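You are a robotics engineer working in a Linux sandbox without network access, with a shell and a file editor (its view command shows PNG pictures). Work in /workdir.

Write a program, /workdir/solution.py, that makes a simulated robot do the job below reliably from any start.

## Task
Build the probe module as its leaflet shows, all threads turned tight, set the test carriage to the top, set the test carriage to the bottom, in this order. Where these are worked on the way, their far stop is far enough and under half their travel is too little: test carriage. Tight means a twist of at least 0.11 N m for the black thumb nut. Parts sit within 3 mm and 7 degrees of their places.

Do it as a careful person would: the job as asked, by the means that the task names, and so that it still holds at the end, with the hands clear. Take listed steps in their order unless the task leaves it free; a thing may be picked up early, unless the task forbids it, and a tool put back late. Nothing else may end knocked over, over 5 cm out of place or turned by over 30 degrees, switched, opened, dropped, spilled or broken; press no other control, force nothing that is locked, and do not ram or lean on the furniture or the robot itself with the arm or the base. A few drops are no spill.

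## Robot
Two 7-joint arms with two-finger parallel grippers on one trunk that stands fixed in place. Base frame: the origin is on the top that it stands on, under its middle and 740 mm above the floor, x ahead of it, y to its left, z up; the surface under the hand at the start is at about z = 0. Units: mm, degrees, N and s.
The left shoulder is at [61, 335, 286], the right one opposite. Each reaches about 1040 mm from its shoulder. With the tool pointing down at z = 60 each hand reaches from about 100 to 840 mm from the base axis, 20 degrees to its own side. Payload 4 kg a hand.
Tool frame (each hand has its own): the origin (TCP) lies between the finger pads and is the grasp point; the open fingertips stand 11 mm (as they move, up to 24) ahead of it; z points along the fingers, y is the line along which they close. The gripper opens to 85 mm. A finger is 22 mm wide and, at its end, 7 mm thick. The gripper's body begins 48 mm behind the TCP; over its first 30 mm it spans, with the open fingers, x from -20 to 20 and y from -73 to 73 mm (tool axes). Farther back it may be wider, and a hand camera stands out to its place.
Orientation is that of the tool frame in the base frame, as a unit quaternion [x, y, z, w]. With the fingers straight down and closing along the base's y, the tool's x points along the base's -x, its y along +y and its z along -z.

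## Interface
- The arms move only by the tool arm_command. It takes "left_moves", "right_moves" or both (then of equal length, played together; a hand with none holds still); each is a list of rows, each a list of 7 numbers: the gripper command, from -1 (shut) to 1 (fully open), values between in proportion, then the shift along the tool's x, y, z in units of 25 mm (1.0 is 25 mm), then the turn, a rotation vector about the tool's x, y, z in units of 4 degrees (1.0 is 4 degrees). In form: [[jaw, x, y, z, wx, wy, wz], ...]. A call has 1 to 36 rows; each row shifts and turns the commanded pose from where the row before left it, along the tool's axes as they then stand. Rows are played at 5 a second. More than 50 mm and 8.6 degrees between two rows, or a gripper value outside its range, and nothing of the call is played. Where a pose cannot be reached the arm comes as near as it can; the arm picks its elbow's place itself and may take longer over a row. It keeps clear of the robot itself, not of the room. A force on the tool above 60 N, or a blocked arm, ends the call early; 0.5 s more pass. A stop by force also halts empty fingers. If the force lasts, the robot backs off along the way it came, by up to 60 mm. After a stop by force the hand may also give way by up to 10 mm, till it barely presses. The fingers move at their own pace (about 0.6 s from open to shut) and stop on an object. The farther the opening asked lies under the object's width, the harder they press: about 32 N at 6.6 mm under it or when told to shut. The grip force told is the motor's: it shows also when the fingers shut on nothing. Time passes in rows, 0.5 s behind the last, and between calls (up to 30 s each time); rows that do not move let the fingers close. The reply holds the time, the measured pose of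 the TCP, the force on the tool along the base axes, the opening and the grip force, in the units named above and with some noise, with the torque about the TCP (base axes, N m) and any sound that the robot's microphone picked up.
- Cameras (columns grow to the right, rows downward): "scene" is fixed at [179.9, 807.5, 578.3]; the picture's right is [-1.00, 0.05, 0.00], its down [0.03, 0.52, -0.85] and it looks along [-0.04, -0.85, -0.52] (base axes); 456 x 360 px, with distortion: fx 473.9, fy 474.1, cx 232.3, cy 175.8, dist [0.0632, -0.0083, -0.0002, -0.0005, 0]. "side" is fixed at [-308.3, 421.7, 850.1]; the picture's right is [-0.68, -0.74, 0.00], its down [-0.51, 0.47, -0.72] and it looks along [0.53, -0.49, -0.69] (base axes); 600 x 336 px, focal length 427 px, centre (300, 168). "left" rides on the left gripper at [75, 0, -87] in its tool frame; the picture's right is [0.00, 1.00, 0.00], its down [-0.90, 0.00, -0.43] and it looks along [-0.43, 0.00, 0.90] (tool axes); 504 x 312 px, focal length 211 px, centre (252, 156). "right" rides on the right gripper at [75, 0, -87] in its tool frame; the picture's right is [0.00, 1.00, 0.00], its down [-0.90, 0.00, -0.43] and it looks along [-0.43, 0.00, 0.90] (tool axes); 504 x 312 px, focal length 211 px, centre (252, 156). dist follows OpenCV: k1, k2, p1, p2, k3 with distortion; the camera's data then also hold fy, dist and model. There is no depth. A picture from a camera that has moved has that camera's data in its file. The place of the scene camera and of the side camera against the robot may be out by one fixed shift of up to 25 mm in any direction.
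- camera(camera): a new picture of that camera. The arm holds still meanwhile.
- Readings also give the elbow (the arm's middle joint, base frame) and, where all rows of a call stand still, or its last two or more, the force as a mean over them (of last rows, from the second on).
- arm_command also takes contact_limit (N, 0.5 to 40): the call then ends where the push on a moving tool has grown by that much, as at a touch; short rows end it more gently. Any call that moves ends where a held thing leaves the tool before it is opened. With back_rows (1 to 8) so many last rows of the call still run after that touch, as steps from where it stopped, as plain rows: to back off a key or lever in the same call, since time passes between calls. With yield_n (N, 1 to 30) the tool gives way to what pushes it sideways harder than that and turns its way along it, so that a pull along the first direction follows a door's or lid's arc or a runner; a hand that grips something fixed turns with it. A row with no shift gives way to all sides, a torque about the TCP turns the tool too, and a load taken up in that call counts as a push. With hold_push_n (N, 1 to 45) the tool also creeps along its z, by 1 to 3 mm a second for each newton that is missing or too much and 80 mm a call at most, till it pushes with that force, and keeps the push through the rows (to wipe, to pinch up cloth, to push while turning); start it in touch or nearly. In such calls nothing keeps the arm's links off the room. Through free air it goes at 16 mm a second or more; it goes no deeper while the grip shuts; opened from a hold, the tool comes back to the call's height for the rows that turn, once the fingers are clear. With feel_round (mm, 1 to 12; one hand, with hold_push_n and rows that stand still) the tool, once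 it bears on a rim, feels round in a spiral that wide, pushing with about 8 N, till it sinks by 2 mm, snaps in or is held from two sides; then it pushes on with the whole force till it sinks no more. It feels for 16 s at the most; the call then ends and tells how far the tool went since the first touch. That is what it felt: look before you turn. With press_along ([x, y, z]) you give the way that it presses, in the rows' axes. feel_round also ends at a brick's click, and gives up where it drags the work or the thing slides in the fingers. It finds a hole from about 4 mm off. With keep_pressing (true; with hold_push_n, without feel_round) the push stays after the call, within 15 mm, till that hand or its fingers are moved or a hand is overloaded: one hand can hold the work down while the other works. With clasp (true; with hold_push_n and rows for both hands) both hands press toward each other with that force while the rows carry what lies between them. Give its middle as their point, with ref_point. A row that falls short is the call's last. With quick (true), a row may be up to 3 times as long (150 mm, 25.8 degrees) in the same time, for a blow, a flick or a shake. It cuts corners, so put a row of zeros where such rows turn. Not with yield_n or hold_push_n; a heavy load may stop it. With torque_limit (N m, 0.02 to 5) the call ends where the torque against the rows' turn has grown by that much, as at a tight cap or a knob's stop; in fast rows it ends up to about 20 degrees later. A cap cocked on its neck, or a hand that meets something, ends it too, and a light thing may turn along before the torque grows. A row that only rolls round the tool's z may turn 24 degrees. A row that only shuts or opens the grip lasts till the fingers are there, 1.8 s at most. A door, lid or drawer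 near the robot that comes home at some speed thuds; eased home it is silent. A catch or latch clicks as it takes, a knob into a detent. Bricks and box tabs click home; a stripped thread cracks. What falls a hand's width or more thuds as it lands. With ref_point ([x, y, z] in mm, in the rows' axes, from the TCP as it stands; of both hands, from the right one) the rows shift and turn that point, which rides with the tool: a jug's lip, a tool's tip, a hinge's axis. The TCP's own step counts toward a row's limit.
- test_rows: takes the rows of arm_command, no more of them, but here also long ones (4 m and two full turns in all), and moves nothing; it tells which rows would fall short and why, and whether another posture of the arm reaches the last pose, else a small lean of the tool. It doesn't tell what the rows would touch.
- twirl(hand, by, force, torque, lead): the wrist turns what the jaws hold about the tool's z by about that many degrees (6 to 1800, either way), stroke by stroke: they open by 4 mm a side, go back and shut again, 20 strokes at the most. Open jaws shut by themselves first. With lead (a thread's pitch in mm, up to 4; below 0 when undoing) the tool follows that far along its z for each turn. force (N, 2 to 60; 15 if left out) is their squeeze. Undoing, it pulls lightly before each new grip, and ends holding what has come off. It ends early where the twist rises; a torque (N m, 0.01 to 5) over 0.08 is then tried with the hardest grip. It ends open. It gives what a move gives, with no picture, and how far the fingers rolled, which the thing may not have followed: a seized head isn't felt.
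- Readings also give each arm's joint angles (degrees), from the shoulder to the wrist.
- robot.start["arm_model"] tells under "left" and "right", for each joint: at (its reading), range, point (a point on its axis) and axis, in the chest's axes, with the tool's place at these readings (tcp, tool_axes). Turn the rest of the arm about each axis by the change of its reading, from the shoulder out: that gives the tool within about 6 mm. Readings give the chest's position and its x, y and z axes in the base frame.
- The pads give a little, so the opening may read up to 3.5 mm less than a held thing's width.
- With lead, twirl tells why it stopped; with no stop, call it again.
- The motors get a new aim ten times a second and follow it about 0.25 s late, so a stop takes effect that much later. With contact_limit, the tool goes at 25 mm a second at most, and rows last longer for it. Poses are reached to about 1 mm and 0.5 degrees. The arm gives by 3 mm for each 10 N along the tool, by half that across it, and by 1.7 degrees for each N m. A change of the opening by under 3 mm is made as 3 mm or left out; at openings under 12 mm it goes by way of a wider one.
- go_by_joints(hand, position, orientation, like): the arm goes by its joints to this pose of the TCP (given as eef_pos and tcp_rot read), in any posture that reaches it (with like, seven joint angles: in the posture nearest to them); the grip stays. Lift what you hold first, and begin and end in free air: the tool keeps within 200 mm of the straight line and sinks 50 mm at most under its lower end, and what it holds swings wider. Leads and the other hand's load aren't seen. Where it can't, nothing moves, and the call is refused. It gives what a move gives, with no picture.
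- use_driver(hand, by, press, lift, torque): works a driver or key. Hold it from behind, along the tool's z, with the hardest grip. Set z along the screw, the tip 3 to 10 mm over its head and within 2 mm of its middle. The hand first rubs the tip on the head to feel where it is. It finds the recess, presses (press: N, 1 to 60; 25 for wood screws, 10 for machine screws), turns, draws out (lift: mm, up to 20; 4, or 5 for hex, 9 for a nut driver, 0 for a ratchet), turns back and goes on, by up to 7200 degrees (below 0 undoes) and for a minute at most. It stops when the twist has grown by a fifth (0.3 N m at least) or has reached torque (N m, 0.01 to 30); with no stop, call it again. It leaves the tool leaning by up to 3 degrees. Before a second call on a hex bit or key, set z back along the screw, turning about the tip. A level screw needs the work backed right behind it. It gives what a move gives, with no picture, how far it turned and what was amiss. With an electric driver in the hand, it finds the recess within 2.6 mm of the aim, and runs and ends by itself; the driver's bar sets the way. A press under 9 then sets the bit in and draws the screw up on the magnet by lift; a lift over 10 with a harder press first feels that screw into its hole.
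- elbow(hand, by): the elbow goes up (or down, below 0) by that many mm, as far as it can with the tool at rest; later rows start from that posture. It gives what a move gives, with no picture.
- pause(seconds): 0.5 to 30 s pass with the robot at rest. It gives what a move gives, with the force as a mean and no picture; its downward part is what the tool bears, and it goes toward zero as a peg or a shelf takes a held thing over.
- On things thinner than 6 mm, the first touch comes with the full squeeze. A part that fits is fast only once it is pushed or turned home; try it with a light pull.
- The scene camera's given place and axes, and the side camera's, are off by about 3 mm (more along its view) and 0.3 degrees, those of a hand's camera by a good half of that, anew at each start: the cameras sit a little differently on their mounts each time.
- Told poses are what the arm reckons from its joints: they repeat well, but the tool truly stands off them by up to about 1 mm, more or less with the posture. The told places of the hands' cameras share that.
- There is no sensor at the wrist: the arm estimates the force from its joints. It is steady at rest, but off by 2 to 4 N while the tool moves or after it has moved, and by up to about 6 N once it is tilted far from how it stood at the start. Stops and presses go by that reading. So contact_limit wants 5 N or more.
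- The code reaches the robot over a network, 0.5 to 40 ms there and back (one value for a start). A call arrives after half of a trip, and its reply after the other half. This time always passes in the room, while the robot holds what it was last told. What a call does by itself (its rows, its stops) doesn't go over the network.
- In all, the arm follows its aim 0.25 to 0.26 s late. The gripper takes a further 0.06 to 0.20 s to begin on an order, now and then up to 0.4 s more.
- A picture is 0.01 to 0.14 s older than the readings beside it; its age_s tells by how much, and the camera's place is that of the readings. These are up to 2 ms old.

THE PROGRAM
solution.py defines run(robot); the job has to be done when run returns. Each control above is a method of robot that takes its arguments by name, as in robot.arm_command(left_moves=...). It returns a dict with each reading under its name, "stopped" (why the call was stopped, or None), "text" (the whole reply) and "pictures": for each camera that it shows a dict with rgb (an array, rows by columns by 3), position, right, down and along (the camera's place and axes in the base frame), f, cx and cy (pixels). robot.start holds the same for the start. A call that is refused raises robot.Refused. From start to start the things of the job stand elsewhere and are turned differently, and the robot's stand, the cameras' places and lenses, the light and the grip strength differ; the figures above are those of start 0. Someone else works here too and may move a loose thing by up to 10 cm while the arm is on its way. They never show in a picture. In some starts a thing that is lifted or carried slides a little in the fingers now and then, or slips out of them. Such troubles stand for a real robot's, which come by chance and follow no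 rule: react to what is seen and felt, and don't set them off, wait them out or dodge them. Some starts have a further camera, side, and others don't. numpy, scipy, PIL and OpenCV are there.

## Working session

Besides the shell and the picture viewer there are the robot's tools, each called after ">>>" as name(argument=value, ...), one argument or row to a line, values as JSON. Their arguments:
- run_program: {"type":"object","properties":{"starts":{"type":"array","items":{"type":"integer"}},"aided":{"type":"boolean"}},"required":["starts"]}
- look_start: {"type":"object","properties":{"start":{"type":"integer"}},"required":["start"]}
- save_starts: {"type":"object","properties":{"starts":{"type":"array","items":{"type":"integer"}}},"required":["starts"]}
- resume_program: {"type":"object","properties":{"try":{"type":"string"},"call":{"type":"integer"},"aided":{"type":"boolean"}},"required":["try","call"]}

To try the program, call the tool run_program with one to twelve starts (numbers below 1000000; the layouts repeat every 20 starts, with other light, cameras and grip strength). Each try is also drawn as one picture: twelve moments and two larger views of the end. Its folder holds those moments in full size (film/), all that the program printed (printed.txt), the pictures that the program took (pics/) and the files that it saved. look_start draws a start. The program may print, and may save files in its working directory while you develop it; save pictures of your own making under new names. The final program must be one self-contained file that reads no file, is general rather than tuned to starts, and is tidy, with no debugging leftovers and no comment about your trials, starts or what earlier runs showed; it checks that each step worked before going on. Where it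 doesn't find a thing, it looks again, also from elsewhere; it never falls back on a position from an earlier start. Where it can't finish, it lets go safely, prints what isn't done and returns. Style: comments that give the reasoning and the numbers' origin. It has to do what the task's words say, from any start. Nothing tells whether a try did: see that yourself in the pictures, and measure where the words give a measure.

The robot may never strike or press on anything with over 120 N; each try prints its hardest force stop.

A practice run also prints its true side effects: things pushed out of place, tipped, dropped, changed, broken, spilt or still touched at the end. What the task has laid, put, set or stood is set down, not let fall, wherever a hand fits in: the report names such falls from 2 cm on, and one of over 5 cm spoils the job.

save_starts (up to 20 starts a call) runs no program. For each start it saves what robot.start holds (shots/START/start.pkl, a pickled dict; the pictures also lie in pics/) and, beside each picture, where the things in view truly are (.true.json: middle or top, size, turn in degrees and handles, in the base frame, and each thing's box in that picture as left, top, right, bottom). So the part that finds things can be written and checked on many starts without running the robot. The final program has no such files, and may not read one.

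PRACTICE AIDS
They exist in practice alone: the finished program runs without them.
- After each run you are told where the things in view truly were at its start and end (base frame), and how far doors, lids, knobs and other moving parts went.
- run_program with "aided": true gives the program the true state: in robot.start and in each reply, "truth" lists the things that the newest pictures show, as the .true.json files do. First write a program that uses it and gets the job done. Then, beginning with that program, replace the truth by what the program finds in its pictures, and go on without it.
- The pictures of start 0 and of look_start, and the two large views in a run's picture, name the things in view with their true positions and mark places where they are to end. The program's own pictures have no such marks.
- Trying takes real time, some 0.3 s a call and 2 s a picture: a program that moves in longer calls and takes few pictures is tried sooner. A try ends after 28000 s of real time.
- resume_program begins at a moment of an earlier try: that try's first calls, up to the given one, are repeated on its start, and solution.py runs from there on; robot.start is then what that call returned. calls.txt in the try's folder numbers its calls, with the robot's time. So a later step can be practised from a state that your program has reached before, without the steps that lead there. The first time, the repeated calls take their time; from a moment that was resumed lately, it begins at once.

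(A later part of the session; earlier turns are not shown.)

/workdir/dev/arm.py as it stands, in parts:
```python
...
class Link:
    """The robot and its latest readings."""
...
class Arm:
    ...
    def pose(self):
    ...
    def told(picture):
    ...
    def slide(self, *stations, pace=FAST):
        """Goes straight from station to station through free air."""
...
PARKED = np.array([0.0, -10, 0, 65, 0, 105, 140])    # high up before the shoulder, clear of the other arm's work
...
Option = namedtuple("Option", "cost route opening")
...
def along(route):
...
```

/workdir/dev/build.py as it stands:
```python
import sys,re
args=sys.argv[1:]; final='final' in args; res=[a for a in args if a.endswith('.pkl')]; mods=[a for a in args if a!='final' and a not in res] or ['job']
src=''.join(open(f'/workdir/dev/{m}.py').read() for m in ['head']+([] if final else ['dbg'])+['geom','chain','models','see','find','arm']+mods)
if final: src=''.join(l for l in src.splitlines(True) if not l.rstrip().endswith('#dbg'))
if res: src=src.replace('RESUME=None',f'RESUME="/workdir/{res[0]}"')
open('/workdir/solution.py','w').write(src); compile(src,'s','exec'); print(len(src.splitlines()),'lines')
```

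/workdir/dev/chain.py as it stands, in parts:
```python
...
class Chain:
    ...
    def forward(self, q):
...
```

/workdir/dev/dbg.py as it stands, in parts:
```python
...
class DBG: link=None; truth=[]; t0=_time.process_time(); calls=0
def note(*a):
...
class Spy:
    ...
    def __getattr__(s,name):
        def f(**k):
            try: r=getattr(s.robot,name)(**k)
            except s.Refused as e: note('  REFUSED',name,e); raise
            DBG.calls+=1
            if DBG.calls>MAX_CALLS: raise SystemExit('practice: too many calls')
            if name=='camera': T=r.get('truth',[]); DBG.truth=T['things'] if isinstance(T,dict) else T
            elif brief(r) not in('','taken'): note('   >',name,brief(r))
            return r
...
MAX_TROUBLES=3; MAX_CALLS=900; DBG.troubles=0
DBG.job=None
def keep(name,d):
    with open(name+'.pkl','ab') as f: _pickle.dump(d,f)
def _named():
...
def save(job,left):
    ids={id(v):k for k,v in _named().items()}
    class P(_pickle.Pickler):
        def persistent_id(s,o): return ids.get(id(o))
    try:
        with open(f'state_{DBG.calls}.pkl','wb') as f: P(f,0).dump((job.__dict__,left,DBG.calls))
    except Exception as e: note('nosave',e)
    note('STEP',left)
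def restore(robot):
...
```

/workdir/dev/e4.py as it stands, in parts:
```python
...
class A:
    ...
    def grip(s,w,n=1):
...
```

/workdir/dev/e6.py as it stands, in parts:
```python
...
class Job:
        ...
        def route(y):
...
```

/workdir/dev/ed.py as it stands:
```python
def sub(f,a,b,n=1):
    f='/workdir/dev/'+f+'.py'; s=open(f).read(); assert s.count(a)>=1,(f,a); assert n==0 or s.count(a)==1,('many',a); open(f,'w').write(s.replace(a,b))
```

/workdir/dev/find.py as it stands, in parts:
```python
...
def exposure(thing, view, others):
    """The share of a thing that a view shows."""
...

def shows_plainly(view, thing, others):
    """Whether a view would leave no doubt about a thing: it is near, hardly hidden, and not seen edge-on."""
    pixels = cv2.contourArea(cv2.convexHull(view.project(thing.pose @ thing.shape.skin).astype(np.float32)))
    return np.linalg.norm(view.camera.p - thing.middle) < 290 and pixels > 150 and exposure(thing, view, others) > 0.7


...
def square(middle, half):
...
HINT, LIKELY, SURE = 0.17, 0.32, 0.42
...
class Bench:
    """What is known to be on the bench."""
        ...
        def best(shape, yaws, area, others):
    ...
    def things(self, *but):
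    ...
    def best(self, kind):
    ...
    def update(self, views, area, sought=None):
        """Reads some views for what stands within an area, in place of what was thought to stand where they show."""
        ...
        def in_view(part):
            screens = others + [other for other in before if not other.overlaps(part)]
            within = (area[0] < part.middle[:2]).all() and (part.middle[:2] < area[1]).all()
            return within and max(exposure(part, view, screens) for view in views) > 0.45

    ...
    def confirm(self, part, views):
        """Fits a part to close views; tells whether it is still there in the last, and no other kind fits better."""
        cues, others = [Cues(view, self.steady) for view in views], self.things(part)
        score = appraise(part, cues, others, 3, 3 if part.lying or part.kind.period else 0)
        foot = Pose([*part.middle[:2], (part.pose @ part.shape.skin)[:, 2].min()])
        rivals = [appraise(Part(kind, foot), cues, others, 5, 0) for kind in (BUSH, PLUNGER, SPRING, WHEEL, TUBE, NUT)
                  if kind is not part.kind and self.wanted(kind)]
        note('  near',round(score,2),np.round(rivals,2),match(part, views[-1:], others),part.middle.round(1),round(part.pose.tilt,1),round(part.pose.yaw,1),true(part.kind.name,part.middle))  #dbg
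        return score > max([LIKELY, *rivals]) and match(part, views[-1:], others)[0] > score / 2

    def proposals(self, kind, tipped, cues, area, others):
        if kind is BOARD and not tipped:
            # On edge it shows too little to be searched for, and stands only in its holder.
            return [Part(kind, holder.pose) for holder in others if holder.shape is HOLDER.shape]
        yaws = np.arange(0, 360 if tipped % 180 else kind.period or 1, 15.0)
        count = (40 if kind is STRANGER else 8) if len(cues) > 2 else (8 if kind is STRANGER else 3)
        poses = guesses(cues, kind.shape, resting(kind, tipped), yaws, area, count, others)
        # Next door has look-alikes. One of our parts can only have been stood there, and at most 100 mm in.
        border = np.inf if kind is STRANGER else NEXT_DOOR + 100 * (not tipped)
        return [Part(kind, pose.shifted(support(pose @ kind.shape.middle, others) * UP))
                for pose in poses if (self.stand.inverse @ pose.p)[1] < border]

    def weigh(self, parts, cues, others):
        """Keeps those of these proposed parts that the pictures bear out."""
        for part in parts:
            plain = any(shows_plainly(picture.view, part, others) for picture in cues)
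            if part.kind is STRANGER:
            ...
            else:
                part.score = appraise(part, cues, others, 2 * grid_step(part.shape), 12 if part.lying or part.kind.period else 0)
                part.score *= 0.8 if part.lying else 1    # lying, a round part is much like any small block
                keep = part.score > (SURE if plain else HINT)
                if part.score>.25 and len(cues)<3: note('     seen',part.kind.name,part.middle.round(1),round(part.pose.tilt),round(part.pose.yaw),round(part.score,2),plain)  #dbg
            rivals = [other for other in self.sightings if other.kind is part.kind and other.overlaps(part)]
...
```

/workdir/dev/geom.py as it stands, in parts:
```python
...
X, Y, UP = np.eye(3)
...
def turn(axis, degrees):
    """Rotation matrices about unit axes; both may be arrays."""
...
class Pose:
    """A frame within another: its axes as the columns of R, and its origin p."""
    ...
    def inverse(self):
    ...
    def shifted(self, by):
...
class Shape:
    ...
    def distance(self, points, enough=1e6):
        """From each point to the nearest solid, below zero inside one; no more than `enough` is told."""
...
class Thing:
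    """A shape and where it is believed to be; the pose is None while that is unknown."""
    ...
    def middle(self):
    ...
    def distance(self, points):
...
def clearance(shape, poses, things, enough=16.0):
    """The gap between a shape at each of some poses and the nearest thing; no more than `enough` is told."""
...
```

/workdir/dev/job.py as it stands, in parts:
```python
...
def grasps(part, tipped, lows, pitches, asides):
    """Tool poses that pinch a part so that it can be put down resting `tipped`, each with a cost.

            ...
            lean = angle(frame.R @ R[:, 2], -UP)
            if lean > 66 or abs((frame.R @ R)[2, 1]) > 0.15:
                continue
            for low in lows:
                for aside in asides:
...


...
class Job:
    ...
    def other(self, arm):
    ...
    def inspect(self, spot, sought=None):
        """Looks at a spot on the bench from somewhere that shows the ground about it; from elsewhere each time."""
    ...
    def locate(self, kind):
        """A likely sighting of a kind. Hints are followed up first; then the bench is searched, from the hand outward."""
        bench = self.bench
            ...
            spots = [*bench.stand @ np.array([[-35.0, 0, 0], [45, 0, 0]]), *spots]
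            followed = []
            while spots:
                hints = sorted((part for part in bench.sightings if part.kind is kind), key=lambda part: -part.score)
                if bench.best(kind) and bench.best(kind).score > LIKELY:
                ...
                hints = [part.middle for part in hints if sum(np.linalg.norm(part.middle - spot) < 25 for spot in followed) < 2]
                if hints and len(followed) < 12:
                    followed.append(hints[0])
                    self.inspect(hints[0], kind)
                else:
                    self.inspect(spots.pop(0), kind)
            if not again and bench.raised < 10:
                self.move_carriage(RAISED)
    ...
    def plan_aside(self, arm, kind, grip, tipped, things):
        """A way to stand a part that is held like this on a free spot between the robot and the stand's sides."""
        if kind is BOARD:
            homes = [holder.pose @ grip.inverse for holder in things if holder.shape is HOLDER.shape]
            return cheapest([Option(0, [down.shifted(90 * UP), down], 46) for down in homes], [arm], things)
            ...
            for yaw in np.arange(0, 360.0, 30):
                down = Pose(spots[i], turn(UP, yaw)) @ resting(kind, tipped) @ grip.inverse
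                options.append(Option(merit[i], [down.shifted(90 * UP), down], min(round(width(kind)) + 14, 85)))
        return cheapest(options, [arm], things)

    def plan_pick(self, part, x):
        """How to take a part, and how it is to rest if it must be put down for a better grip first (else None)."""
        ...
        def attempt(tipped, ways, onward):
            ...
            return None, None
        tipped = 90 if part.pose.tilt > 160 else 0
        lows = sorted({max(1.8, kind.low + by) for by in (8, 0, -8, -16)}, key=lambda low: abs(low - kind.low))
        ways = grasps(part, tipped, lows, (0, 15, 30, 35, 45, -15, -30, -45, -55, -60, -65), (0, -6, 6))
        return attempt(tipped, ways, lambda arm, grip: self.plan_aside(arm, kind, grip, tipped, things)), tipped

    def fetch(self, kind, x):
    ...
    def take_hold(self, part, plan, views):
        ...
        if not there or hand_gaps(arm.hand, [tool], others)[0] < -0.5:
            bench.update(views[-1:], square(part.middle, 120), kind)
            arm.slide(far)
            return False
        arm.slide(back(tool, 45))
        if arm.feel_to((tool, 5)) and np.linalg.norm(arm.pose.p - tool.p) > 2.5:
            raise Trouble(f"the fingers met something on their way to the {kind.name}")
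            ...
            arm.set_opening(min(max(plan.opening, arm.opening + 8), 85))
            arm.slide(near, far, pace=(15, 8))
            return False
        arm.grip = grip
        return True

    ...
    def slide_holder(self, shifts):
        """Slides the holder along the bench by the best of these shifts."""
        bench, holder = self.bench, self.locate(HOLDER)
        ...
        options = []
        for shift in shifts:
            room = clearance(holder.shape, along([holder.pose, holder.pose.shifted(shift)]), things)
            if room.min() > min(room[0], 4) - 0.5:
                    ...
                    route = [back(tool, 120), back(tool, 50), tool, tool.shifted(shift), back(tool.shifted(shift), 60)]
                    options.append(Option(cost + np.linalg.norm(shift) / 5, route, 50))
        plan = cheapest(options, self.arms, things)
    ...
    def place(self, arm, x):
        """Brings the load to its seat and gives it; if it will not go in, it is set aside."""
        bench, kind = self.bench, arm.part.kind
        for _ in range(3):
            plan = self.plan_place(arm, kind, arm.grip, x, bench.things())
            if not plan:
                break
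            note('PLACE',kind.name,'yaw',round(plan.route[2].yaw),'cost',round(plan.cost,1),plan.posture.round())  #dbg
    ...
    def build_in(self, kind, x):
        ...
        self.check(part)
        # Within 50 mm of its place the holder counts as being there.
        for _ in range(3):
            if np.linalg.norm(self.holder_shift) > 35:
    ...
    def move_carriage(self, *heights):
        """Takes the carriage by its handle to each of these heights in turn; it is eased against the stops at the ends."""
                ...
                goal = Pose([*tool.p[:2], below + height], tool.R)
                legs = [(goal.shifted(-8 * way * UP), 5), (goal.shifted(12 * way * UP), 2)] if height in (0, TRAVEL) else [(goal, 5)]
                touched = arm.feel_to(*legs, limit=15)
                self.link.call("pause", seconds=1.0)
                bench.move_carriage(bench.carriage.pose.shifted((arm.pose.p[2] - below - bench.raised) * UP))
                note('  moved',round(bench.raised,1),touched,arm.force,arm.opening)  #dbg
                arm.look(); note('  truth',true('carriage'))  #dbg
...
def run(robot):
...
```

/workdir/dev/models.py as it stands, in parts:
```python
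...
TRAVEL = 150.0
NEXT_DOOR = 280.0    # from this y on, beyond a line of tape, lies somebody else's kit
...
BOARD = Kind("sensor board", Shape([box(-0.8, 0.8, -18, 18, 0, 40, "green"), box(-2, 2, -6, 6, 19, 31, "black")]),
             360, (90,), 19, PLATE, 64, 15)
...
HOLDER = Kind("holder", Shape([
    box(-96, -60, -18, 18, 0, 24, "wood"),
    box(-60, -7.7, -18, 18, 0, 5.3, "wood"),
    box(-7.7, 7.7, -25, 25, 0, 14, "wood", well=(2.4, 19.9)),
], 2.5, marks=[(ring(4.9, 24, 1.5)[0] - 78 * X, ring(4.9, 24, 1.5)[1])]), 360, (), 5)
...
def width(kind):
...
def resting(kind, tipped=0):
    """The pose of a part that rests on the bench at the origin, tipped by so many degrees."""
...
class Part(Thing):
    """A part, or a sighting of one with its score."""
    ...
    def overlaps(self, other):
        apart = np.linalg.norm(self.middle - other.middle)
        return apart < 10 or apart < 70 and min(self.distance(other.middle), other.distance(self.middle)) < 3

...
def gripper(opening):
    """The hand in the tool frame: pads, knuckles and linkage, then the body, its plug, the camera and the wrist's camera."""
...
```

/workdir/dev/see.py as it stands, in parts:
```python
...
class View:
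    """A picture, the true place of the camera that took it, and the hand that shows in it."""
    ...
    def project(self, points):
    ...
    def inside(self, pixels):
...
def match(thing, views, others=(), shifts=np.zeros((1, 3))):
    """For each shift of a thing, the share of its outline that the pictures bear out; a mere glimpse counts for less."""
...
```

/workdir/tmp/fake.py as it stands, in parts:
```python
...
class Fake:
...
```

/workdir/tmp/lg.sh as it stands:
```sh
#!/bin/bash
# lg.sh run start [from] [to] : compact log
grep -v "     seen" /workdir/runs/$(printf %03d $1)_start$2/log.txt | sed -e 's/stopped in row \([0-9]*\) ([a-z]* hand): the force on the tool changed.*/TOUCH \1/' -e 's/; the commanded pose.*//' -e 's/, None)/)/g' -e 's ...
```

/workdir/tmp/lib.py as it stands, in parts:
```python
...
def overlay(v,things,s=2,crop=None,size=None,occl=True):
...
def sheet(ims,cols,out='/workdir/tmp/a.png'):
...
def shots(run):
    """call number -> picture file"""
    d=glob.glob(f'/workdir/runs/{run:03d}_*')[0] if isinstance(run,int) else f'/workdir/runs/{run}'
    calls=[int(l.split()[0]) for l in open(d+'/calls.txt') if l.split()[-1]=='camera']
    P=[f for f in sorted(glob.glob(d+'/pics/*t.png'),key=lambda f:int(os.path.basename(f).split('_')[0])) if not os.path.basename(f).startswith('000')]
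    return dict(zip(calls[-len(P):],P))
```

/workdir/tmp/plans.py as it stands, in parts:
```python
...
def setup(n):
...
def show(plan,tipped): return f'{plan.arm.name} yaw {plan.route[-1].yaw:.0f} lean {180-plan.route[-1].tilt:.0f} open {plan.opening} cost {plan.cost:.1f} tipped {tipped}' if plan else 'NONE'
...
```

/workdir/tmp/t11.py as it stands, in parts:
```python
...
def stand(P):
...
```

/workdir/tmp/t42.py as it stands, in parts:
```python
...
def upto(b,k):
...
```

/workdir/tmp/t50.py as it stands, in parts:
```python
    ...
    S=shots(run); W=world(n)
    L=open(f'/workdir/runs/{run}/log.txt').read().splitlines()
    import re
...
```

View /workdir/tmp/a.png

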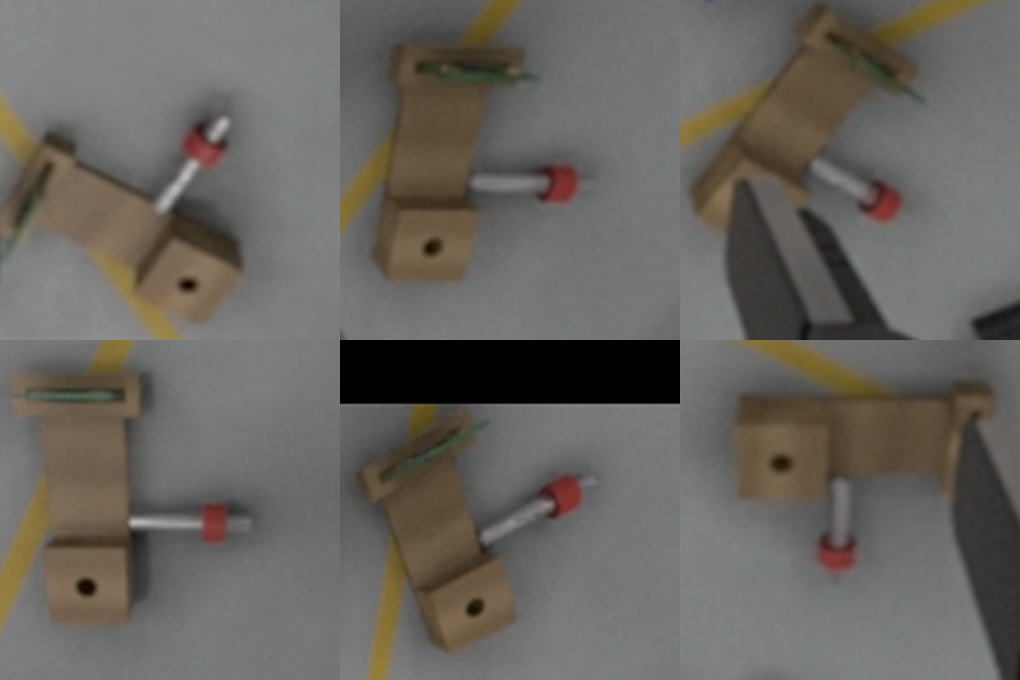

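```bash
cd /workdir && W=190 tmp/lg.sh 26 21 | grep -v "in hand" | sed -n '/STEP 12/,/STEP 11/p'; sed -n '/#45\]/,/#70\]/p' runs/026_start21/log.txt | grep seen | cut -c1-100 | head -40
```

```text
99#36] STEP 12
99#36] PLAN guide bush [238.6 24. 10. ] 0 0 0.75 right yaw 0 lean 0 open 36 cost 4.9 tipped None [63. 23. 0. 109. -0. 48. 117.] [([239, 24, 10], 0, -48.0)]
134#40] PLAN guide bush [237.6 23.5 10. ] 0 0 0.8 right yaw 0 lean 0 open 36 cost 4.1 tipped None [63. 22. 0. 109. -0. 48. 117.] [([239, 24, 10], 0, -48.0)]
136#42] near 0.77 [0.06 0.08 0.53 0.1 0.18] [0.77] [237.7 23.5 10. ] 0.0 -0.0 [([239, 24, 10], 0, -48.0)]
142#45] shut 0.0 21.8 [0.5 -0.2 -0.4] [-0.8 -1.3 -1.9]
146#47] INSPECT [335. 355. 10.] right 60 20 2.9
150#50] INSPECT [253. 274. 11.] right 30 0 1.7
155#53] PLAN guide bush [334.9 355. 10. ] 0 0 0.43 left yaw 105 lean 0 open 36 cost 13.6 tipped None [-5. 9. 0. 129. -0. 42. 81.] [([208, -57, 10], 0, -50.0)]
170#59] INSPECT [-8. 281. 10.] left 120 40 4.6
178#63] INSPECT [71. 284. 10.] left 120 40 3.4
182#66] INSPECT [39. 289. 10.] left 120 40 2.7
185#69] INSPECT [39. 289. 10.] left 150 40 3.0
188#72] INSPECT [71. 284. 10.] left 150 40 2.4
191#75] INSPECT [319. -193. 10.] left 90 0 1.4
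197#79] INSPECT [311. 56. 0.] left 90 40 3.8
202#82] PLAN guide bush [207.5 -57.9 10. ] 0 0 0.78 left yaw 105 lean 0 open 36 cost 6.5 tipped None [69. 25. 0. 106. -0. 50. 6.] [([208, -57, 10], 0, -50.0)]
210#86] PLAN guide bush [207.5 -57.9 10. ] 0 0 0.72 left yaw 105 lean 0 open 36 cost 5.4 tipped None [69. 25. 0. 106. -0. 50. 6.] [([208, -57, 10], 0, -50.0)]
212#88] near 0.62 [0.08 0.13 0.26 0.1 0.23] [0.87] [207.5 -57.8 10. ] 0.0 -0.0 [([208, -57, 10], 0, -50.0)]
217#91] shut 21.9 27.1 [-0.1 -0.3 0. ] [0.8 0.6 0.2]
217#92] grip [-0.3 0. 0. ]
221#95] PLACE guide bush yaw 0 cost 12.4 [40. 23. 0. 102. -0. 55. 140.]
230#100] stand [-0.5 -0.1 -0.5] [345.1 55.8 -0.5] 0.02 0.75
231#102] > arm_command TOUCH 24
236#102] insert [0. -0. 10.6] [1.7 1.8 -0.2]
239#103] nudge [0. -0.3 3.6] [2.1 0.9 -1.1]
239#104] > arm_command the left tool went since the first touch: [0.6, 0.5, -1.3] | stopped in row 3 (left hand): it sank and bears again, or is held from two sides
247#104] feel [1.2 0.2 -1.3] [1.6 0.7 -1.2]
248#106] ease [0. 0. -0.2] [1.6 0.7 -1.2] [1.1 1.1 -1.2]
250#107] press [1.3 -0. -1.7] [-1.4 3.8 13.3]
251#109] ease [0. 0.1 0.1] [-1.4 3.8 13.3] [0.9 1.5 -0.5]
258#114] CHECK guide bush [0. 0. 0.5] 0.92 0.92 else [0. 0. 6.5] 0.32 [-0.1 0. -0.1] left 30 [320.7 55.8 54.5] [([321, 55, 55], 0, -162.0)]
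258#114] STEP 11
[ 150.1   44 #50]      seen holder [401.1 266.1  12. ] 0 29 0.42 True
[ 150.1   45 #50]      seen holder [401.1 266.1  12. ] 0 29 0.42 True
[ 150.1   45 #50]      seen holder [342.5 233.   12. ] 0 -151 0.3 False
[ 150.1   45 #50]      seen guide bush [334.2 350.   10. ] 0 0 0.38 True
[ 150.1   45 #50]      seen guide bush [336.9 355.6  10. ] 0 0 0.32 True
[ 150.1   45 #50]      seen guide bush [252.8 274.3  11. ] 89 94 0.3 False
[ 150.1   45 #50]      seen plunger [417.9 222.5   5.8] 88 -59 0.35 True
[ 150.1   45 #50]      seen plunger [417.2 222.6   6.8] 86 -60 0.34 True
[ 150.1   46 #50]      seen sensor board [438.8 286.9  20. ] 0 31 0.41 True
[ 150.1   46 #50]      seen spacer tube [263.8 365.6  29. ] 0 0 0.28 True
[ 150.1   46 #50]      seen thumb nut [267.1 399.6   7. ] 0 0 0.25 False
[ 150.1   46 #50]      seen thumb nut [267.1 399.5   7. ] 0 0 0.25 False
[ 155.3   47 #53]      seen holder [400.5 266.5  12. ] 0 30 0.5 False
[ 155.3   47 #53]      seen guide bush [334.9 355.   10. ] 0 0 0.43 False
[ 155.3   47 #53]      seen guide bush [131.8 276.8  11.5] 86 91 0.25 False
[ 155.3   47 #53]      seen plunger [416.9 223.2   7.4] 85 -60 0.37 False
[ 155.3   47 #53]      seen sensor board [440.  288.2  20. ] 0 37 0.51 False
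[ 155.3   48 #53]      seen motor [198.1 302.4  21. ] 0 -1 0.31 True
[ 170.8   51 #59]      seen holder [401.5 266.7  12. ] 0 30 0.44 True
[ 170.8   51 #59]      seen holder [401.6 266.8  12. ] 0 30 0.45 True
[ 170.8   51 #59]      seen guide bush [335.7 349.4  10. ] 0 0 0.37 True
[ 170.8   51 #59]      seen guide bush [335.7 349.   10. ] 0 0 0.35 True
[ 170.8   51 #59]      seen guide bush [369.  279.1  10.7] 91 90 0.31 True
[ 170.8   51 #59]      seen sensor board [439.4 288.2  20. ] 0 31 0.38 False
[ 170.8   51 #59]      seen sensor board [440.  288.4  20. ] 0 29 0.39 False
[ 170.8   51 #59]      seen encoder wheel [335.7 351.1   5.7] 0 0 0.28 True
[ 170.8   51 #59]      seen spacer tube [276.5 344.4  29. ] 0 0 0.32 True
[ 170.8   51 #59]      seen thumb nut [262.5 410.    7. ] 0 0 0.27 False
[ 178.8   52 #63]      seen cover [-35.7 349.2  30.4] 0 112 0.39 False
[ 178.8   52 #63]      seen guide bush [ 70.6 284.   10. ] 180 0 0.26 False
[ 182.0   53 #66]      seen guide bush [ 39.3 289.2  10. ] 180 0 0.26 False
[ 182.0   54 #66]      seen motor [-21.3 326.2  21. ] 0 36 0.26 False
[ 182.0   54 #66]      seen spacer tube [235.6 409.   29. ] 0 0 0.26 False
[ 185.0   54 #69]      seen cover [-39.  336.   30.3] 0 121 0.36 False
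[ 188.9   56 #72]      seen spacer tube [-135.8  282.6   29. ] 0 0 0.29 False
[ 191.9   56 #75]      seen cover [-65.  206.7  30.4] 0 70 0.28 False
[ 191.9   57 #75]      seen spacer tube [-88.7 267.9  29. ] 0 0 0.28 False
[ 197.8   57 #79]      seen cover [388.3 -74.5  30.3] 0 131 0.48 False
[ 197.8   57 #79]      seen cover [388.5 -74.3  30.4] 0 132 0.48 False
[ 197.8   57 #79]      seen guide bush [ 318.8 -198.    10. ] 0 0 0.36 True
```

```bash
cd /workdir && W=190 tmp/lg.sh 26 21 | grep -A7 "CARRIAGE" | cut -c1-150 | head -36; cd dev && cat > /tmp/e.py <<'E'
from ed import sub
# lying parts: may be laid down elsewhere first
sub('job','''            if lean > 66 or abs((frame.R @ R)[2, 1]) > 0.15:
                continue
''','''            # The fingers have to close level, and across the part's axis.
            if lean > 66 or np.abs([UP, part.pose.z] @ frame.R @ R[:, 1]).max() > 0.15:
                continue
'''.replace('[UP, part.pose.z] @','np.array([UP, part.pose.z]) @'))
sub('job','''        tipped = 90 if part.pose.tilt > 160 else 0
        lows = sorted({max(1.8, kind.low + by) for by in (8, 0, -8, -16)}, key=lambda low: abs(low - kind.low))
        ways = grasps(part, tipped, lows, (0, 15, 30, 35, 45, -15, -30, -45, -55, -60, -65), (0, -6, 6))
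        return attempt(tipped, ways, lambda arm, grip: self.plan_aside(arm, kind, grip, tipped, things)), tipped
''','''        # A hand can right a part by a quarter turn at most. One that is upside down, or lies the wrong way, is laid down first.
        for tipped in (0, *kind.rests[:part.pose.tilt > 20]):
            lows = sorted({max(1.8, kind.low + by) for by in (8, 0, -8, -16)}, key=lambda low: abs(low - kind.low))
            ways = grasps(part, tipped, [1.8, 5] if tipped else lows, (0, 15, 30, 35, 45, -15, -30, -45, -55, -60, -65), (0, -6, 6))
            if plan := attempt(tipped, ways, lambda arm, grip: self.plan_aside(arm, kind, grip, tipped, things)):
                return plan, tipped
        return None, None
''')
sub('job','''        if kind is BOARD:
            homes =''','''        if kind is BOARD and not tipped:
            homes =''')
sub('job','''                down = Pose(spots[i], turn(UP, yaw)) @ resting(kind, tipped) @ grip.inverse
                options.append(Option(merit[i], [down.shifted(90 * UP), down], min(round(width(kind)) + 14, 85)))
''','''                rest = Pose(spots[i], turn(UP, yaw)) @ resting(kind, tipped)
                # The hand that rights a lying part comes from its top, so that should point away from the stand.
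                outward = np.sign((self.bench.stand.inverse @ spots[i])[1]) * self.bench.stand.R[:, 1]
                down = rest @ grip.inverse
                options.append(Option(merit[i] + 5 * bool(tipped) * (1 - rest.z @ outward), [down.shifted(90 * UP), down],
                                      min(round(width(kind)) + 14, 85)))
''')
# scores
sub('find','''                part.score *= 0.8 if part.lying else 1    # lying, a round part is much like any small block
                keep = part.score > (SURE if plain else HINT)
''','''                part.score *= self.credit(part)
                keep = part.score > (SURE if plain else HINT)
                part.score *= 0.8 if part.lying else 1    # lying, a round part is much like any small block
''')
sub('find','''        return score > max([LIKELY, *rivals]) and match''','''        return score * self.credit(part) > max([LIKELY, *rivals]) and match''')
sub('find','''    def proposals(self''','''    def credit(self, part):
        """Next door has look-alikes, which score up to 0.45; what is seen there has to do better than they."""
        return 0.65 if (self.stand.inverse @ part.middle)[1] > NEXT_DOOR else 1.0

    def proposals(self''')
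sub('find','''        # Next door has look-alikes. One of our parts can only have been stood there, and at most 100 mm in.''','''        # One of our parts can only have been stood next door, and at most 100 mm in.''')
# a miss: look round there first
sub('job','''            bench.update(views[-1:], square(part.middle, 120), kind)
            arm.slide(far)
            return False
''','''            arm.slide(far)
            self.inspect(part.middle, kind)
            return False
''')
sub('job','''            arm.slide(near, far, pace=(15, 8))
            return False
''','''            arm.slide(near, far, pace=(15, 8))
            self.inspect(part.middle, kind)
            return False
''')
sub('job','''                if hints and len(followed) < 12:
                    followed.append(hints[0])
                    self.inspect(hints[0], kind)
                else:
                    self.inspect(spots.pop(0), kind)
''','''                if hints and len(followed) <= searched:
                    followed.append(hints[0])
                    self.inspect(hints[0], kind)
                else:
                    self.inspect(spots[searched], kind)
                    searched += 1
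''')
sub('job','''            followed = []
            while spots:
''','''            followed, searched = [], 0
            while searched < len(spots):
''')
sub('job','''Hints are followed up first; then the bench is searched, from the hand outward."""''','''Hints are followed up by turns with a search under the plate and from the hand outward."""''')
# carriage
sub('job','''(goal.shifted(12 * way * UP), 2)]''','''(goal.shifted(4 * way * UP), 2)]''')
sub('job','''                bench.move_carriage(bench.carriage.pose.shifted((arm.pose.p[2] - below - bench.raised) * UP))
''','''                bench.move_carriage(bench.carriage.pose.shifted((np.clip(arm.pose.p[2] - below, 0, TRAVEL) - bench.raised) * UP))
''')
sub('job','''        for _ in range(3):
            if np.linalg.norm(self.holder_shift) > 35:
                self.slide_holder([-self.holder_shift])
''','''        self.return_holder()

    def return_holder(self):
        """Slides the holder back as far as there is room, if it has been moved by much: within 50 mm it counts as in place."""
        for _ in range(3):
            off = np.linalg.norm(self.holder_shift)
            if off > 35:
                with suppress(Blocked):
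                    self.slide_holder([self.holder_shift * (left / off - 1) for left in (0, 10, 20, 30)])
''')
sub('job','''        # Within 50 mm of its place the holder counts as being there.
''','')
sub('job','''        """Slides the holder along the bench by the best of these shifts."""''','''        """Slides the holder along the bench by one of these shifts; the earlier ones are preferred."""''')
sub('job','''        for shift in shifts:
            room =''','''        for rank, shift in enumerate(shifts):
            room =''')
sub('job','cost + np.linalg.norm(shift) / 5, route, 50','cost + 3 * np.sqrt(rank), route, 50')
sub('dbg','''            if DBG.calls>MAX_CALLS:''','''            if DBG.calls>MAX_CALLS or DBG.calls>DBG.step+170:''')
sub('dbg','''    note('STEP',left)''','''    note('STEP',left); DBG.step=DBG.calls''')
sub('dbg','''DBG.job=None
''','''DBG.job=None; DBG.step=1e9
''')
E
PYTHONPATH=. python /tmp/e.py; cd .. && python dev/build.py; cat tmp/t42.py tmp/t43.py | cut -c1-250
```

```text
872#470] CARRIAGE (65,) left 90 10 [84. -67.7 66.2] 32 5.3 [48. 40. 0. 75. 7. 73. 39.]
885#478] stand [-1.1 0. -0.4] [344. 55.8 -0.9] 0.21 0.65
889#481] shut 15.9 [0.8 0.4 0.4] [4.8 1.6 -1.2]
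894#483] moved 64.2 False [4.3 0.9 -4.1] 15.7
894#484] truth [([415, 53, 128], None, None, 65.3)]
899#490] stand [0.6 -0.4 0.4] [344.5 55.4 64.7] 0.32 0.65
899#490] truth [([415, 53, 128], None, None, 65.4)]
899#490] INSPECT [311. 56. 0.] left 90 20 2.3
--
941#515] CARRIAGE (0,) left 90 10 [84. -67.7 66.2] 32 3.4 [48. 37. 0. 68. 7. 83. 41.]
952#523] stand [-0.2 -0. 0.2] [344.4 55.4 64.8] 0.36 0.65
956#526] shut 15.7 [0.1 0.3 -0.1] [2.6 1.3 0.4]
956#527] > arm_command TOUCH 22
963#528] moved -0.3 True [1.4 1.6 0.9] 15.7
963#529] truth [([415, 53, 63], None, None, 0.1)]
968#535] stand [-0.1 0.1 -0.6] [344.3 55.5 -0.9] 0.29 0.65
968#535] truth [([415, 53, 63], None, None, 0.0)]
--
1283#713] CARRIAGE (65,) right 90 30 [83.9 -65.7 64.4] 24 4.9 [17. 25. 0. 114. -47. 41. -70.]
1293#720] stand [0.9 0.1 -0.2] [345.2 55.7 -1. ] 0.27 0.6
1298#723] shut 15.9 [-1. -0. -0.1] [-5. -1. -0.4]
1303#725] moved 64.6 False [-5.7 -1.7 -4.6] 15.9
1303#726] truth [([415, 53, 129], None, None, 65.5)]
1308#732] stand [-0. -0.1 0.4] [345.1 55.6 65. ] 0.21 0.67
1308#732] truth [([415, 53, 129], None, None, 66.0)]
1308#732] INSPECT [311. 56. 0.] right 90 20 2.5
--
1370#780] CARRIAGE (0,) right -90 30 [84. -65.7 64.4] 24 4.1 [17. 19. 0. 109. -39. 50. 98.]
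1380#788] stand [-0.7 1. 0.3] [344.5 56.6 65.3] 0.1 0.68
1384#791] shut 15.9 [-0.2 -0.2 0.6] [-1.8 -0.8 -0.6]
1384#792] > arm_command TOUCH 23
1391#793] moved -1.0 True [-3.2 1.2 -0.3] 15.9
1391#794] truth [([415, 53, 63], None, None, 0.3)]
1396#800] stand [0. -0. 0.7] [344.5 56.6 -0.3] -0.05 0.7
1396#800] truth [([415, 53, 63], None, None, 0.0)]
2037 lines
from plans import *
def upto(b,k):
    for kind,x in S.STEPS[:k]:
        part=b.best(kind); b.sightings.remove(part); part.pose=b.stand@S.Pose([x,0,kind.seat]); b.seated.append(part)
if __name__=='__main__':
  for n in (3,13):
    F,job,b=setup(n); upto(b,3); B=b.best(S.BOARD); print(show(*job.plan_pick(B,S.SLOT_X)))
    S.note=print; S.Bench.confirm=lambda *a:True; F.width=lambda a:36
    t=time.time(); job.clear_holder(B); print(time.time()-t, job.holder_shift); print(show(*job.plan_pick(B,S.SLOT_X)))
    job.slide_holder([-job.holder_shift]); S.note=lambda *a:None
  F,job,b=setup(5); upto(b,7); T=[p for p in b.sightings if p.kind is S.TUBE]; print([p.middle for p in T])
  T=S.Part(S.TUBE,b.stand@S.Pose([68.9,-52,0]),.9); b.sightings=[p for p in b.sightings if p.kind is not S.TUBE]+[T]
  t=time.time(); plan,tp=job.plan_pick(T,S.STUD_X); print(show(plan,tp),time.time()-t, S.clearance(S.gripper(plan.opening),S.along(plan.route),b.things(T)),(plan.route[-1].inverse@T.pose).p)
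  b.move_carriage(b.stand.shifted(65*S.UP)); t=time.time(); plan,tp=job.plan_pick(T,S.STUD_X); print(show(plan,tp),time.time()-t)
from t42 import *
F,job,b=setup(5); upto(b,7)
T=S.Part(S.TUBE,b.stand@S.Pose([68.9,-52,0]),.9); b.sightings=[p for p in b.sightings if p.kind is not S.TUBE]+[T]
G=list(S.grasps(T,0,(12,20,28,36,44,50),(0,15,30,45,55,65,-15,-30,-45,-55,-65),(0,-3,3,-6,6,-8,8)))
print(len(G)); g=S.hand_gaps(S.gripper(22),[t for t,_ in G],b.things(T))
for i in np.argsort(-g)[:14]: t=G[i][0]; print(round(g[i],1),round(t.yaw),round(180-t.tilt),t.z,(t.inverse@(T.pose@np.array([0,0,t.p[2]-8]))),round(t.p[2]),round(G[i][1],1))
print()
S.note=print; F.width=lambda a:16; S.Job.sight_stand=lambda *a:None
t=time.time()
try: job.move_carriage(65)
except S.Trouble as e: print(e)
print(time.time()-t)
b.move_carriage(b.stand.shifted(65*S.UP)); t=time.time(); plan,tp=job.plan_pick(T,S.STUD_X); print(show(plan,tp),time.time()-t)
```

```bash
cd /workdir/tmp && export OMP_NUM_THREADS=1 && cat > t53.py <<'E'
from t42 import *
F,job,b=setup(1); upto(b,1); P=b.best(S.PLUNGER); P.pose=S.Pose([418,224,0],S.turn(S.UP,-64.))@S.resting(S.PLUNGER,84); print(P.middle)
for k in range(3):
    t=time.time(); plan,tp=job.plan_pick(P,S.HOLE_X); print(show(plan,tp),time.time()-t)
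    if tp is None: break
    grip=plan.route[-1].inverse@P.pose; a=job.plan_aside(plan.arm,S.PLUNGER,grip,tp,b.things(P)); P.pose=a.route[-1]@grip; print('  aside',P.middle,P.pose.z,round(180-a.route[-1].tilt),a.posture.round())
F,job,b=setup(3); upto(b,4); H=b.best(S.HOLDER); H.pose=H.pose.shifted([0,50,0]); job.holder_shift=np.array([0,50.,0])
S.note=print; S.Bench.confirm=lambda *a:True; F.width=lambda a:36
t=time.time(); job.return_holder(); print(time.time()-t,job.holder_shift)
E
python t53.py | cut -c1-170
```

```text
lying 1 {'name': 'red probe plunger', 'centre': [418.0, 224.0, 8.0], 'size': [18.0, 18.0, 56.0], 'yaw': 24.0, 'tilt': 86, 'foot_top_z': [-6.0, 23.0], 'box': [338, 65, 365
[418.  224.    7.9]
right yaw -64 lean 0 open 32 cost 10.8 tipped 84 1.6476094722747803
  aside [185.  135.    7.9] [0.5 0.9 0.1] 0 [ 60.  39. -24.  92.  18.  53. 150.]
right yaw -120 lean 19 open 32 cost 16.1 tipped 0 0.7522618770599365
  aside [ 184.8 -105.    28. ] [ 0. -0.  1.] 65 [ 16.  53. -19. 100. -17.  86. 155.]
left yaw -45 lean 0 open 32 cost 8.7 tipped None 1.1733133792877197
HOLDER [358. 105.   0.] [  0. -50.   0.] right 4.7
  shut 36.0 0.1 [-0. -0. -0.] [0. 0. 0.]
  ease [0. 0. 0.] [0. 0. 0.] [0. 0. 0.]
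0.3918921947479248 [-0. -0.  0.]
```

```bash
cd /workdir/tmp && export OMP_NUM_THREADS=1 && cat > st.py <<'E'
# load a saved state offline
import sys,os,json,glob,re
from t42 import *
import cv2
def load(run,call,shot=None):
    n=int(run.split('start')[1]); F=Fake(n if n<40 else n%20); S.RESUME=f'/workdir/runs/{run}/state_{call}.pkl'
    import __main__
    class U(pickle.Unpickler):
        def persistent_load(s,k): return N[k]
        def find_class(s,m,n): return getattr(S,n) if hasattr(S,n) and not m.startswith(('numpy','copyreg','builtins')) else super().find_class(m,n)
    S.DBG.link=S.Link(S.Spy(F)); N=S._named(); S.DBG.job,left,_=U(open(S.RESUME,'rb')).load(); job=S.Job(F)
    for a in job.arms:
        p,R=a.chain.forward(S.PARKED)[:2]; F.put(a.name,S.Pose(p[0],R[0]),S.PARKED.copy()); a.aim=S.Pose(p[0],R[0])
    job.link.readings=F.r
    d=f'/workdir/runs/{run}'; calls=[int(l.split()[0]) for l in open(d+'/calls.txt') if l.split()[-1]=='camera']
    P=[f for f in sorted(glob.glob(d+'/pics/*t.png'),key=lambda f:int(os.path.basename(f).split('_')[0])) if not os.path.basename(f).startswith('000')]
    pics=dict(zip(calls[-len(P):],P))
    def view(c,opening=60):
        f=pics[c]; arm=job.arms['right' in os.path.basename(f)]; p=json.load(open(f[:-4]+'.json')); p['rgb']=cv2.imread(f)[...,::-1]
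        tool=arm.told(p)@arm.nominal.inverse; v=S.View(p,tool@arm.mount,[S.Thing(S.gripper(opening),tool)]); v.tool=tool; return v
    return F,job,job.bench,view
def dump(b):
    for p in b.loose: print('  ',p.kind.name,p.middle.round(),round(p.pose.tilt),round(p.pose.yaw),round(p.score,2))
E
cat > t54.py <<'E'
from st import *
F,job,b,view=load('026_start23',120)
b.update([view(123)],S.square([358,56],170),S.BOARD)
H=b.best(S.HOLDER); B=b.best(S.BOARD); print(H.middle)
b.sightings=[o for o in b.sightings if not o.overlaps(H)]
for p in (H,B): p.pose=p.pose.shifted([0,50,0])
b.sightings.append(H)
b.update([view(139)],S.square([359,105],170),S.BOARD);b.update([view(142,50)],S.square([359,105],120),S.BOARD)
B=b.best(S.BOARD); b.sightings=[o for o in b.sightings if not o.overlaps(B)]; B.pose=b.stand@S.Pose([S.SLOT_X,0,55]); b.seated.append(B)
dump(b); H=b.best(S.HOLDER)
for t in b.things(H):
    c=S.clearance(H.shape,S.along([H.pose,H.pose.shifted([0,-50,0])]),[t])
    if c.min()<10: print(t.middle,getattr(t,'kind',[0])[0],c)
E
python t54.py | cut -c1-170
```

```text
[319.9  77.1  12. ]
   encoder wheel [ 320. -353.    6.] 0 0 0.77
   thumb nut [ 461. -187.    7.] 0 0 0.74
   cover [ 281. -243.   30.] 0 -5 0.74
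   thumb nut [281. -37.   7.] 0 0 0.66
   holder [261. 160.  12.] 0 151 0.65
   motor [ 388. -123.   21.] 0 36 0.54
   spacer tube [ 449. -134.   29.] 0 0 0.53
   spacer tube [ 385. -255.   29.] 0 0 0.47
   other thing [402. 300.  14.] 0 0 0.17
   other thing [385. 442.  14.] 0 0 0.17
   other thing [402. 365.  14.] 0 0 0.17
   other thing [338. 442.  14.] 0 0 0.17
   other thing [382. 472.  14.] 0 0 0.17
   other thing [330. 370.  14.] 0 0 0.17
   other thing [290. 478.  14.] 0 0 0.17
   other thing [335. 480.  14.] 0 0 0.17
   other thing [-18. 220.  14.] 0 0 0.17
   other thing [360. 438.  14.] 0 0 0.17
   other thing [378. -99.  14.] 0 0 0.17
   other thing [324. 130.  19.] 0 0 0.17
[324.  130.   19.2] other thing [ 3.7 -2.5 -3.6  5.8 16. ]
```

```bash
cd /workdir/tmp && export OMP_NUM_THREADS=1 && grep "seen holder" ../runs/026_start23/log.txt | cut -c1-100; cat > t55.py <<'E'
from lib import *
S=shots('026_start23')
H1=Part(HOLDER,Pose([358.5,104.5,0],turn(UP,-30.))); H2=Part(HOLDER,Pose([0,0,0],turn(UP,151.))); H2.pose=H2.pose.shifted([261,160,12]-H2.middle)
sheet([overlay(view(S[c],o),[h],s=1) for c,o in((139,60),(142,50)) for h in (H1,H2)],2)
for c in(139,142):
  v=view(S[c],50); print([(exposure(h,v,[]),match(h,[v])) for h in(H1,H2)])
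E
python t55.py
```

```text
[ 161.1   35 #67]      seen holder [320.   76.1  12. ] 0 -30 0.61 False
[ 235.2   39 #123]      seen holder [319.7  77.3  12. ] 0 -30 0.53 True
[ 235.2   39 #123]      seen holder [319.8  77.2  12. ] 0 -30 0.53 True
[ 235.2   39 #123]      seen holder [297.5  89.9  12. ] 0 150 0.43 True
[ 256.7   41 #139]      seen holder [320.  126.6  12. ] 0 -29 0.59 True
[ 256.7   41 #139]      seen holder [320.  126.6  12. ] 0 -29 0.59 True
[ 256.7   42 #139]      seen holder [304.7 136.   12. ] 0 150 0.29 True
[ 256.7   42 #139]      seen holder [261.  159.7  12. ] 0 150 0.65 False
[ 260.4   43 #142]      seen holder [320.1 126.8  12. ] 0 -29 0.54 True
[ 260.4   43 #142]      seen holder [320.2 126.9  12. ] 0 -30 0.54 True
[(np.float64(1.0), array([0.61])), (np.float64(0.4491525423728814), array([0.69]))]
[(np.float64(1.0), array([0.59])), (np.float64(0.4745762711864407), array([0.65]))]
```

View /workdir/tmp/a.png

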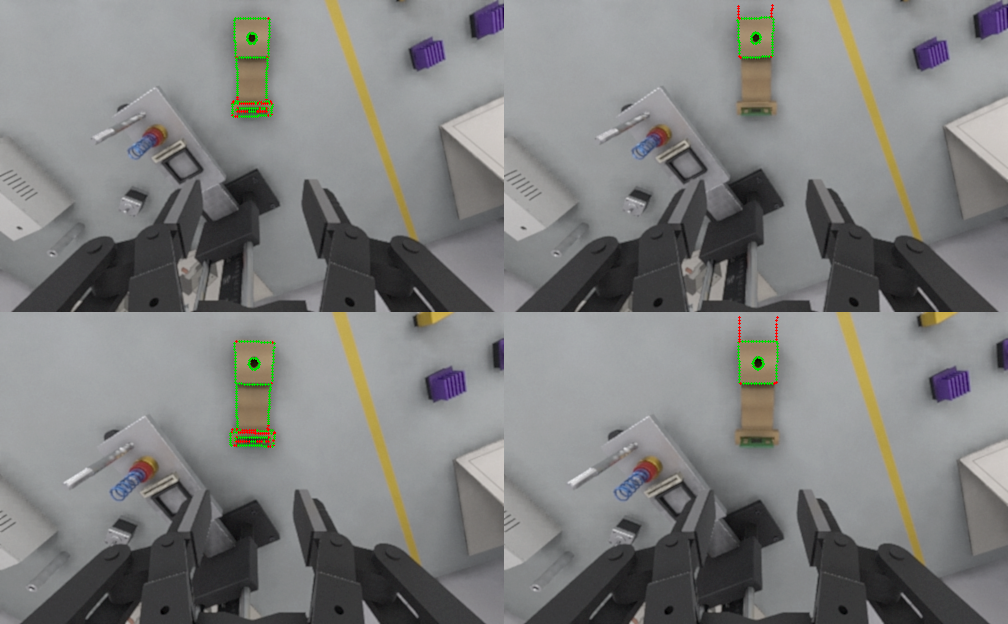

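```bash
cd /workdir/dev && cat > /tmp/e.py <<'E'
from ed import sub
sub('find','''def shows_plainly(''','''def framed(thing, view):
    """The share of a thing that lies within a picture's borders."""
    return view.inside(view.project(thing.pose @ thing.shape.skin)).mean()


def shows_plainly(''')
sub('find','''            return within and max(exposure(part, view, screens) for view in views) > 0.45''','''            return within and any(framed(part, view) > 0.9 and exposure(part, view, screens) > 0.45 for view in views)''')
sub('find','''                part.score *= self.credit(part)
''','''                part.score *= self.credit(part) * max(framed(part, picture.view) for picture in cues)
''')
sub('models','''        apart = np.linalg.norm(self.middle - other.middle)
        return apart < 10 or apart < 70 and min(self.distance(other.middle), other.distance(self.middle)) < 3''','''        """Whether the two cannot both be there."""
        apart = np.linalg.norm(self.middle - other.middle)
        if apart < 10 or np.linalg.norm(self.pose @ self.shape.centre[0] - other.pose @ other.shape.centre[0]) < 10:
            return True
        return apart < 70 and min(self.distance(other.middle), other.distance(self.middle)) < 3''')
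E
PYTHONPATH=. python /tmp/e.py; cd .. && python dev/build.py; cd tmp; OMP_NUM_THREADS=1 python t54.py | grep -v other| cut -c1-170
```

```text
2045 lines
[319.9  77.1  12. ]
   encoder wheel [ 320. -353.    6.] 0 0 0.77
   thumb nut [ 461. -187.    7.] 0 0 0.74
   cover [ 281. -243.   30.] 0 -5 0.74
   thumb nut [281. -37.   7.] 0 0 0.66
   holder [320. 127.  12.] 0 -29 0.54
   motor [ 388. -123.   21.] 0 36 0.54
   spacer tube [ 449. -134.   29.] 0 0 0.53
   spacer tube [ 385. -255.   29.] 0 0 0.47
```

>>> run_program(
  starts=[23,41],
  aided=true,
)

```text
start 23: the program crashed; ended at 1127 s after 621 calls; force stops 0; side effects: none; picture: runs/027_start23/film.png
truly, at the start (base frame, mm): brass guide bush middle [186.0, -92.0, 10.0], turned -36.0 degrees; red probe plunger middle [485.0, 178.0, 28.0], turned -114.0 degrees; blue coil spring middle [184.0, 121.0, 17.0], turned -140.0 degrees; green sensor board middle [358.0, 55.0, 20.0], turned -120.0 degrees; small square motor middle [389.0, -124.0, 21.0], turned -58.0 degrees; spacer tube middle [385.0, -256.0, 29.0], turned 150.0 degrees; spacer tube middle [449.0, -136.0, 29.0], turned -46.0 degrees; white module cover middle [280.0, -243.0, 30.0], turned 85.0 degrees; yellow encoder wheel middle [319.0, -353.0, 6.0], turned -88.0 degrees; black thumb nut middle [461.0, -188.0, 7.0], turned 107.0 degrees; black thumb nut middle [281.0, -37.0, 7.0], turned -116.0 degrees; test carriage middle [415.0, 3.0, 63.0], slid to 0.0 (shut 0.0, open 150.0); wooden parts holder middle [320.0, 77.0, 12.0], turned -120.0 degrees; probe module leaflet middle [626.0, -267.0, 133.0], turned -90.0 degrees; yellow fuse module middle [335.0, 305.0, 14.0], turned -90.0 degrees; purple motor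 driver middle [405.0, 305.0, 13.0], turned -90.0 degrees
truly, at the end (base frame, mm): brass guide bush middle [321.0, 5.0, 55.0], turned -77.0 degrees; red probe plunger middle [320.0, 5.0, 59.0], turned -69.0 degrees; blue coil spring middle [321.0, 6.0, 92.0], turned -140.0 degrees; green sensor board middle [341.0, 6.0, 75.0], turned -90.0 degrees; small square motor middle [366.0, 6.0, 76.0], turned 0.0 degrees; spacer tube middle [394.0, 6.0, 84.0], turned -180.0 degrees; spacer tube middle [296.0, 5.0, 84.0], turned -15.0 degrees; white module cover middle [345.0, 6.0, 86.0], turned -90.0 degrees; yellow encoder wheel middle [366.0, 6.0, 94.0], turned -58.0 degrees; black thumb nut middle [394.0, 5.0, 123.0], turned 159.0 degrees; black thumb nut middle [296.0, 5.0, 123.0], turned 160.0 degrees; test carriage middle [415.0, 3.0, 63.0], slid to -0.0 (shut 0.0, open 150.0); wooden parts holder middle [320.0, 76.0, 12.0], turned -120.0 degrees; white safety link middle [265.0, 305.0, 14.0], turned -90.0 degrees; yellow fuse module middle [335.0, 305.0, 14.0], turned -90.0 degrees; purple motor driver middle [405.0, 305.0, 13.0], turned -90.0 degrees
truly, parts that move: test carriage slides from 0 (shut) to 150 (open) mm: 0 at the start, 0 to 0.7 on the way, -0 at the end
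practice: too many calls

start 41: the program ran to its end; ended at 1025 s after 532 calls; force stops 0; side effects: none; picture: runs/027_start41/film.png
truly, at the start (base frame, mm): brass guide bush middle [239.0, 24.0, 10.0], turned -48.0 degrees; red probe plunger middle [418.0, 224.0, 8.0], turned 24.0 degrees; blue coil spring middle [281.0, -69.0, 17.0], turned 147.0 degrees; green sensor board middle [440.0, 289.0, 20.0], turned -60.0 degrees; small square motor middle [133.0, -237.0, 21.0], turned 45.0 degrees; spacer tube middle [96.0, -11.0, 29.0], turned 24.0 degrees; spacer tube middle [385.0, -290.0, 29.0], turned 171.0 degrees; white module cover middle [389.0, -74.0, 30.0], turned 41.0 degrees; yellow encoder wheel middle [319.0, -198.0, 6.0], turned 79.0 degrees; black thumb nut middle [164.0, 25.0, 7.0], turned -146.0 degrees; black thumb nut middle [256.0, -200.0, 7.0], turned 62.0 degrees; test carriage middle [415.0, 53.0, 63.0], slid to 0.0 (shut 0.0, open 150.0); probe module leaflet middle [622.0, -206.0, 133.0], turned -92.0 degrees; wooden parts holder middle [402.0, 267.0, 12.0], turned -60.0 degrees; purple motor driver middle [405.0, 355.0, 13.0], turned -90.0 degrees
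truly, at the end (base frame, mm): brass guide bush middle [321.0, 55.0, 56.0], turned -78.0 degrees; red probe plunger middle [321.0, 55.0, 60.0], turned -145.0 degrees; green sensor board middle [342.0, 55.0, 76.0], turned -91.0 degrees; small square motor middle [366.0, 55.0, 77.0], turned -180.0 degrees; spacer tube middle [394.0, 55.0, 85.0], turned -157.0 degrees; spacer tube middle [296.0, 55.0, 85.0], turned -174.0 degrees; white module cover middle [345.0, 55.0, 87.0], turned -91.0 degrees; yellow encoder wheel middle [366.0, 55.0, 95.0], turned 78.0 degrees; black thumb nut middle [296.0, 55.0, 124.0], turned -119.0 degrees; black thumb nut middle [394.0, 55.0, 124.0], turned 26.0 degrees; test carriage middle [415.0, 53.0, 64.0], slid to 0.9 (shut 0.0, open 150.0)
truly, parts that move: test carriage slides from 0 (shut) to 150 (open) mm: 0 at the start, 0 to 150 on the way, 0.9 at the end
```

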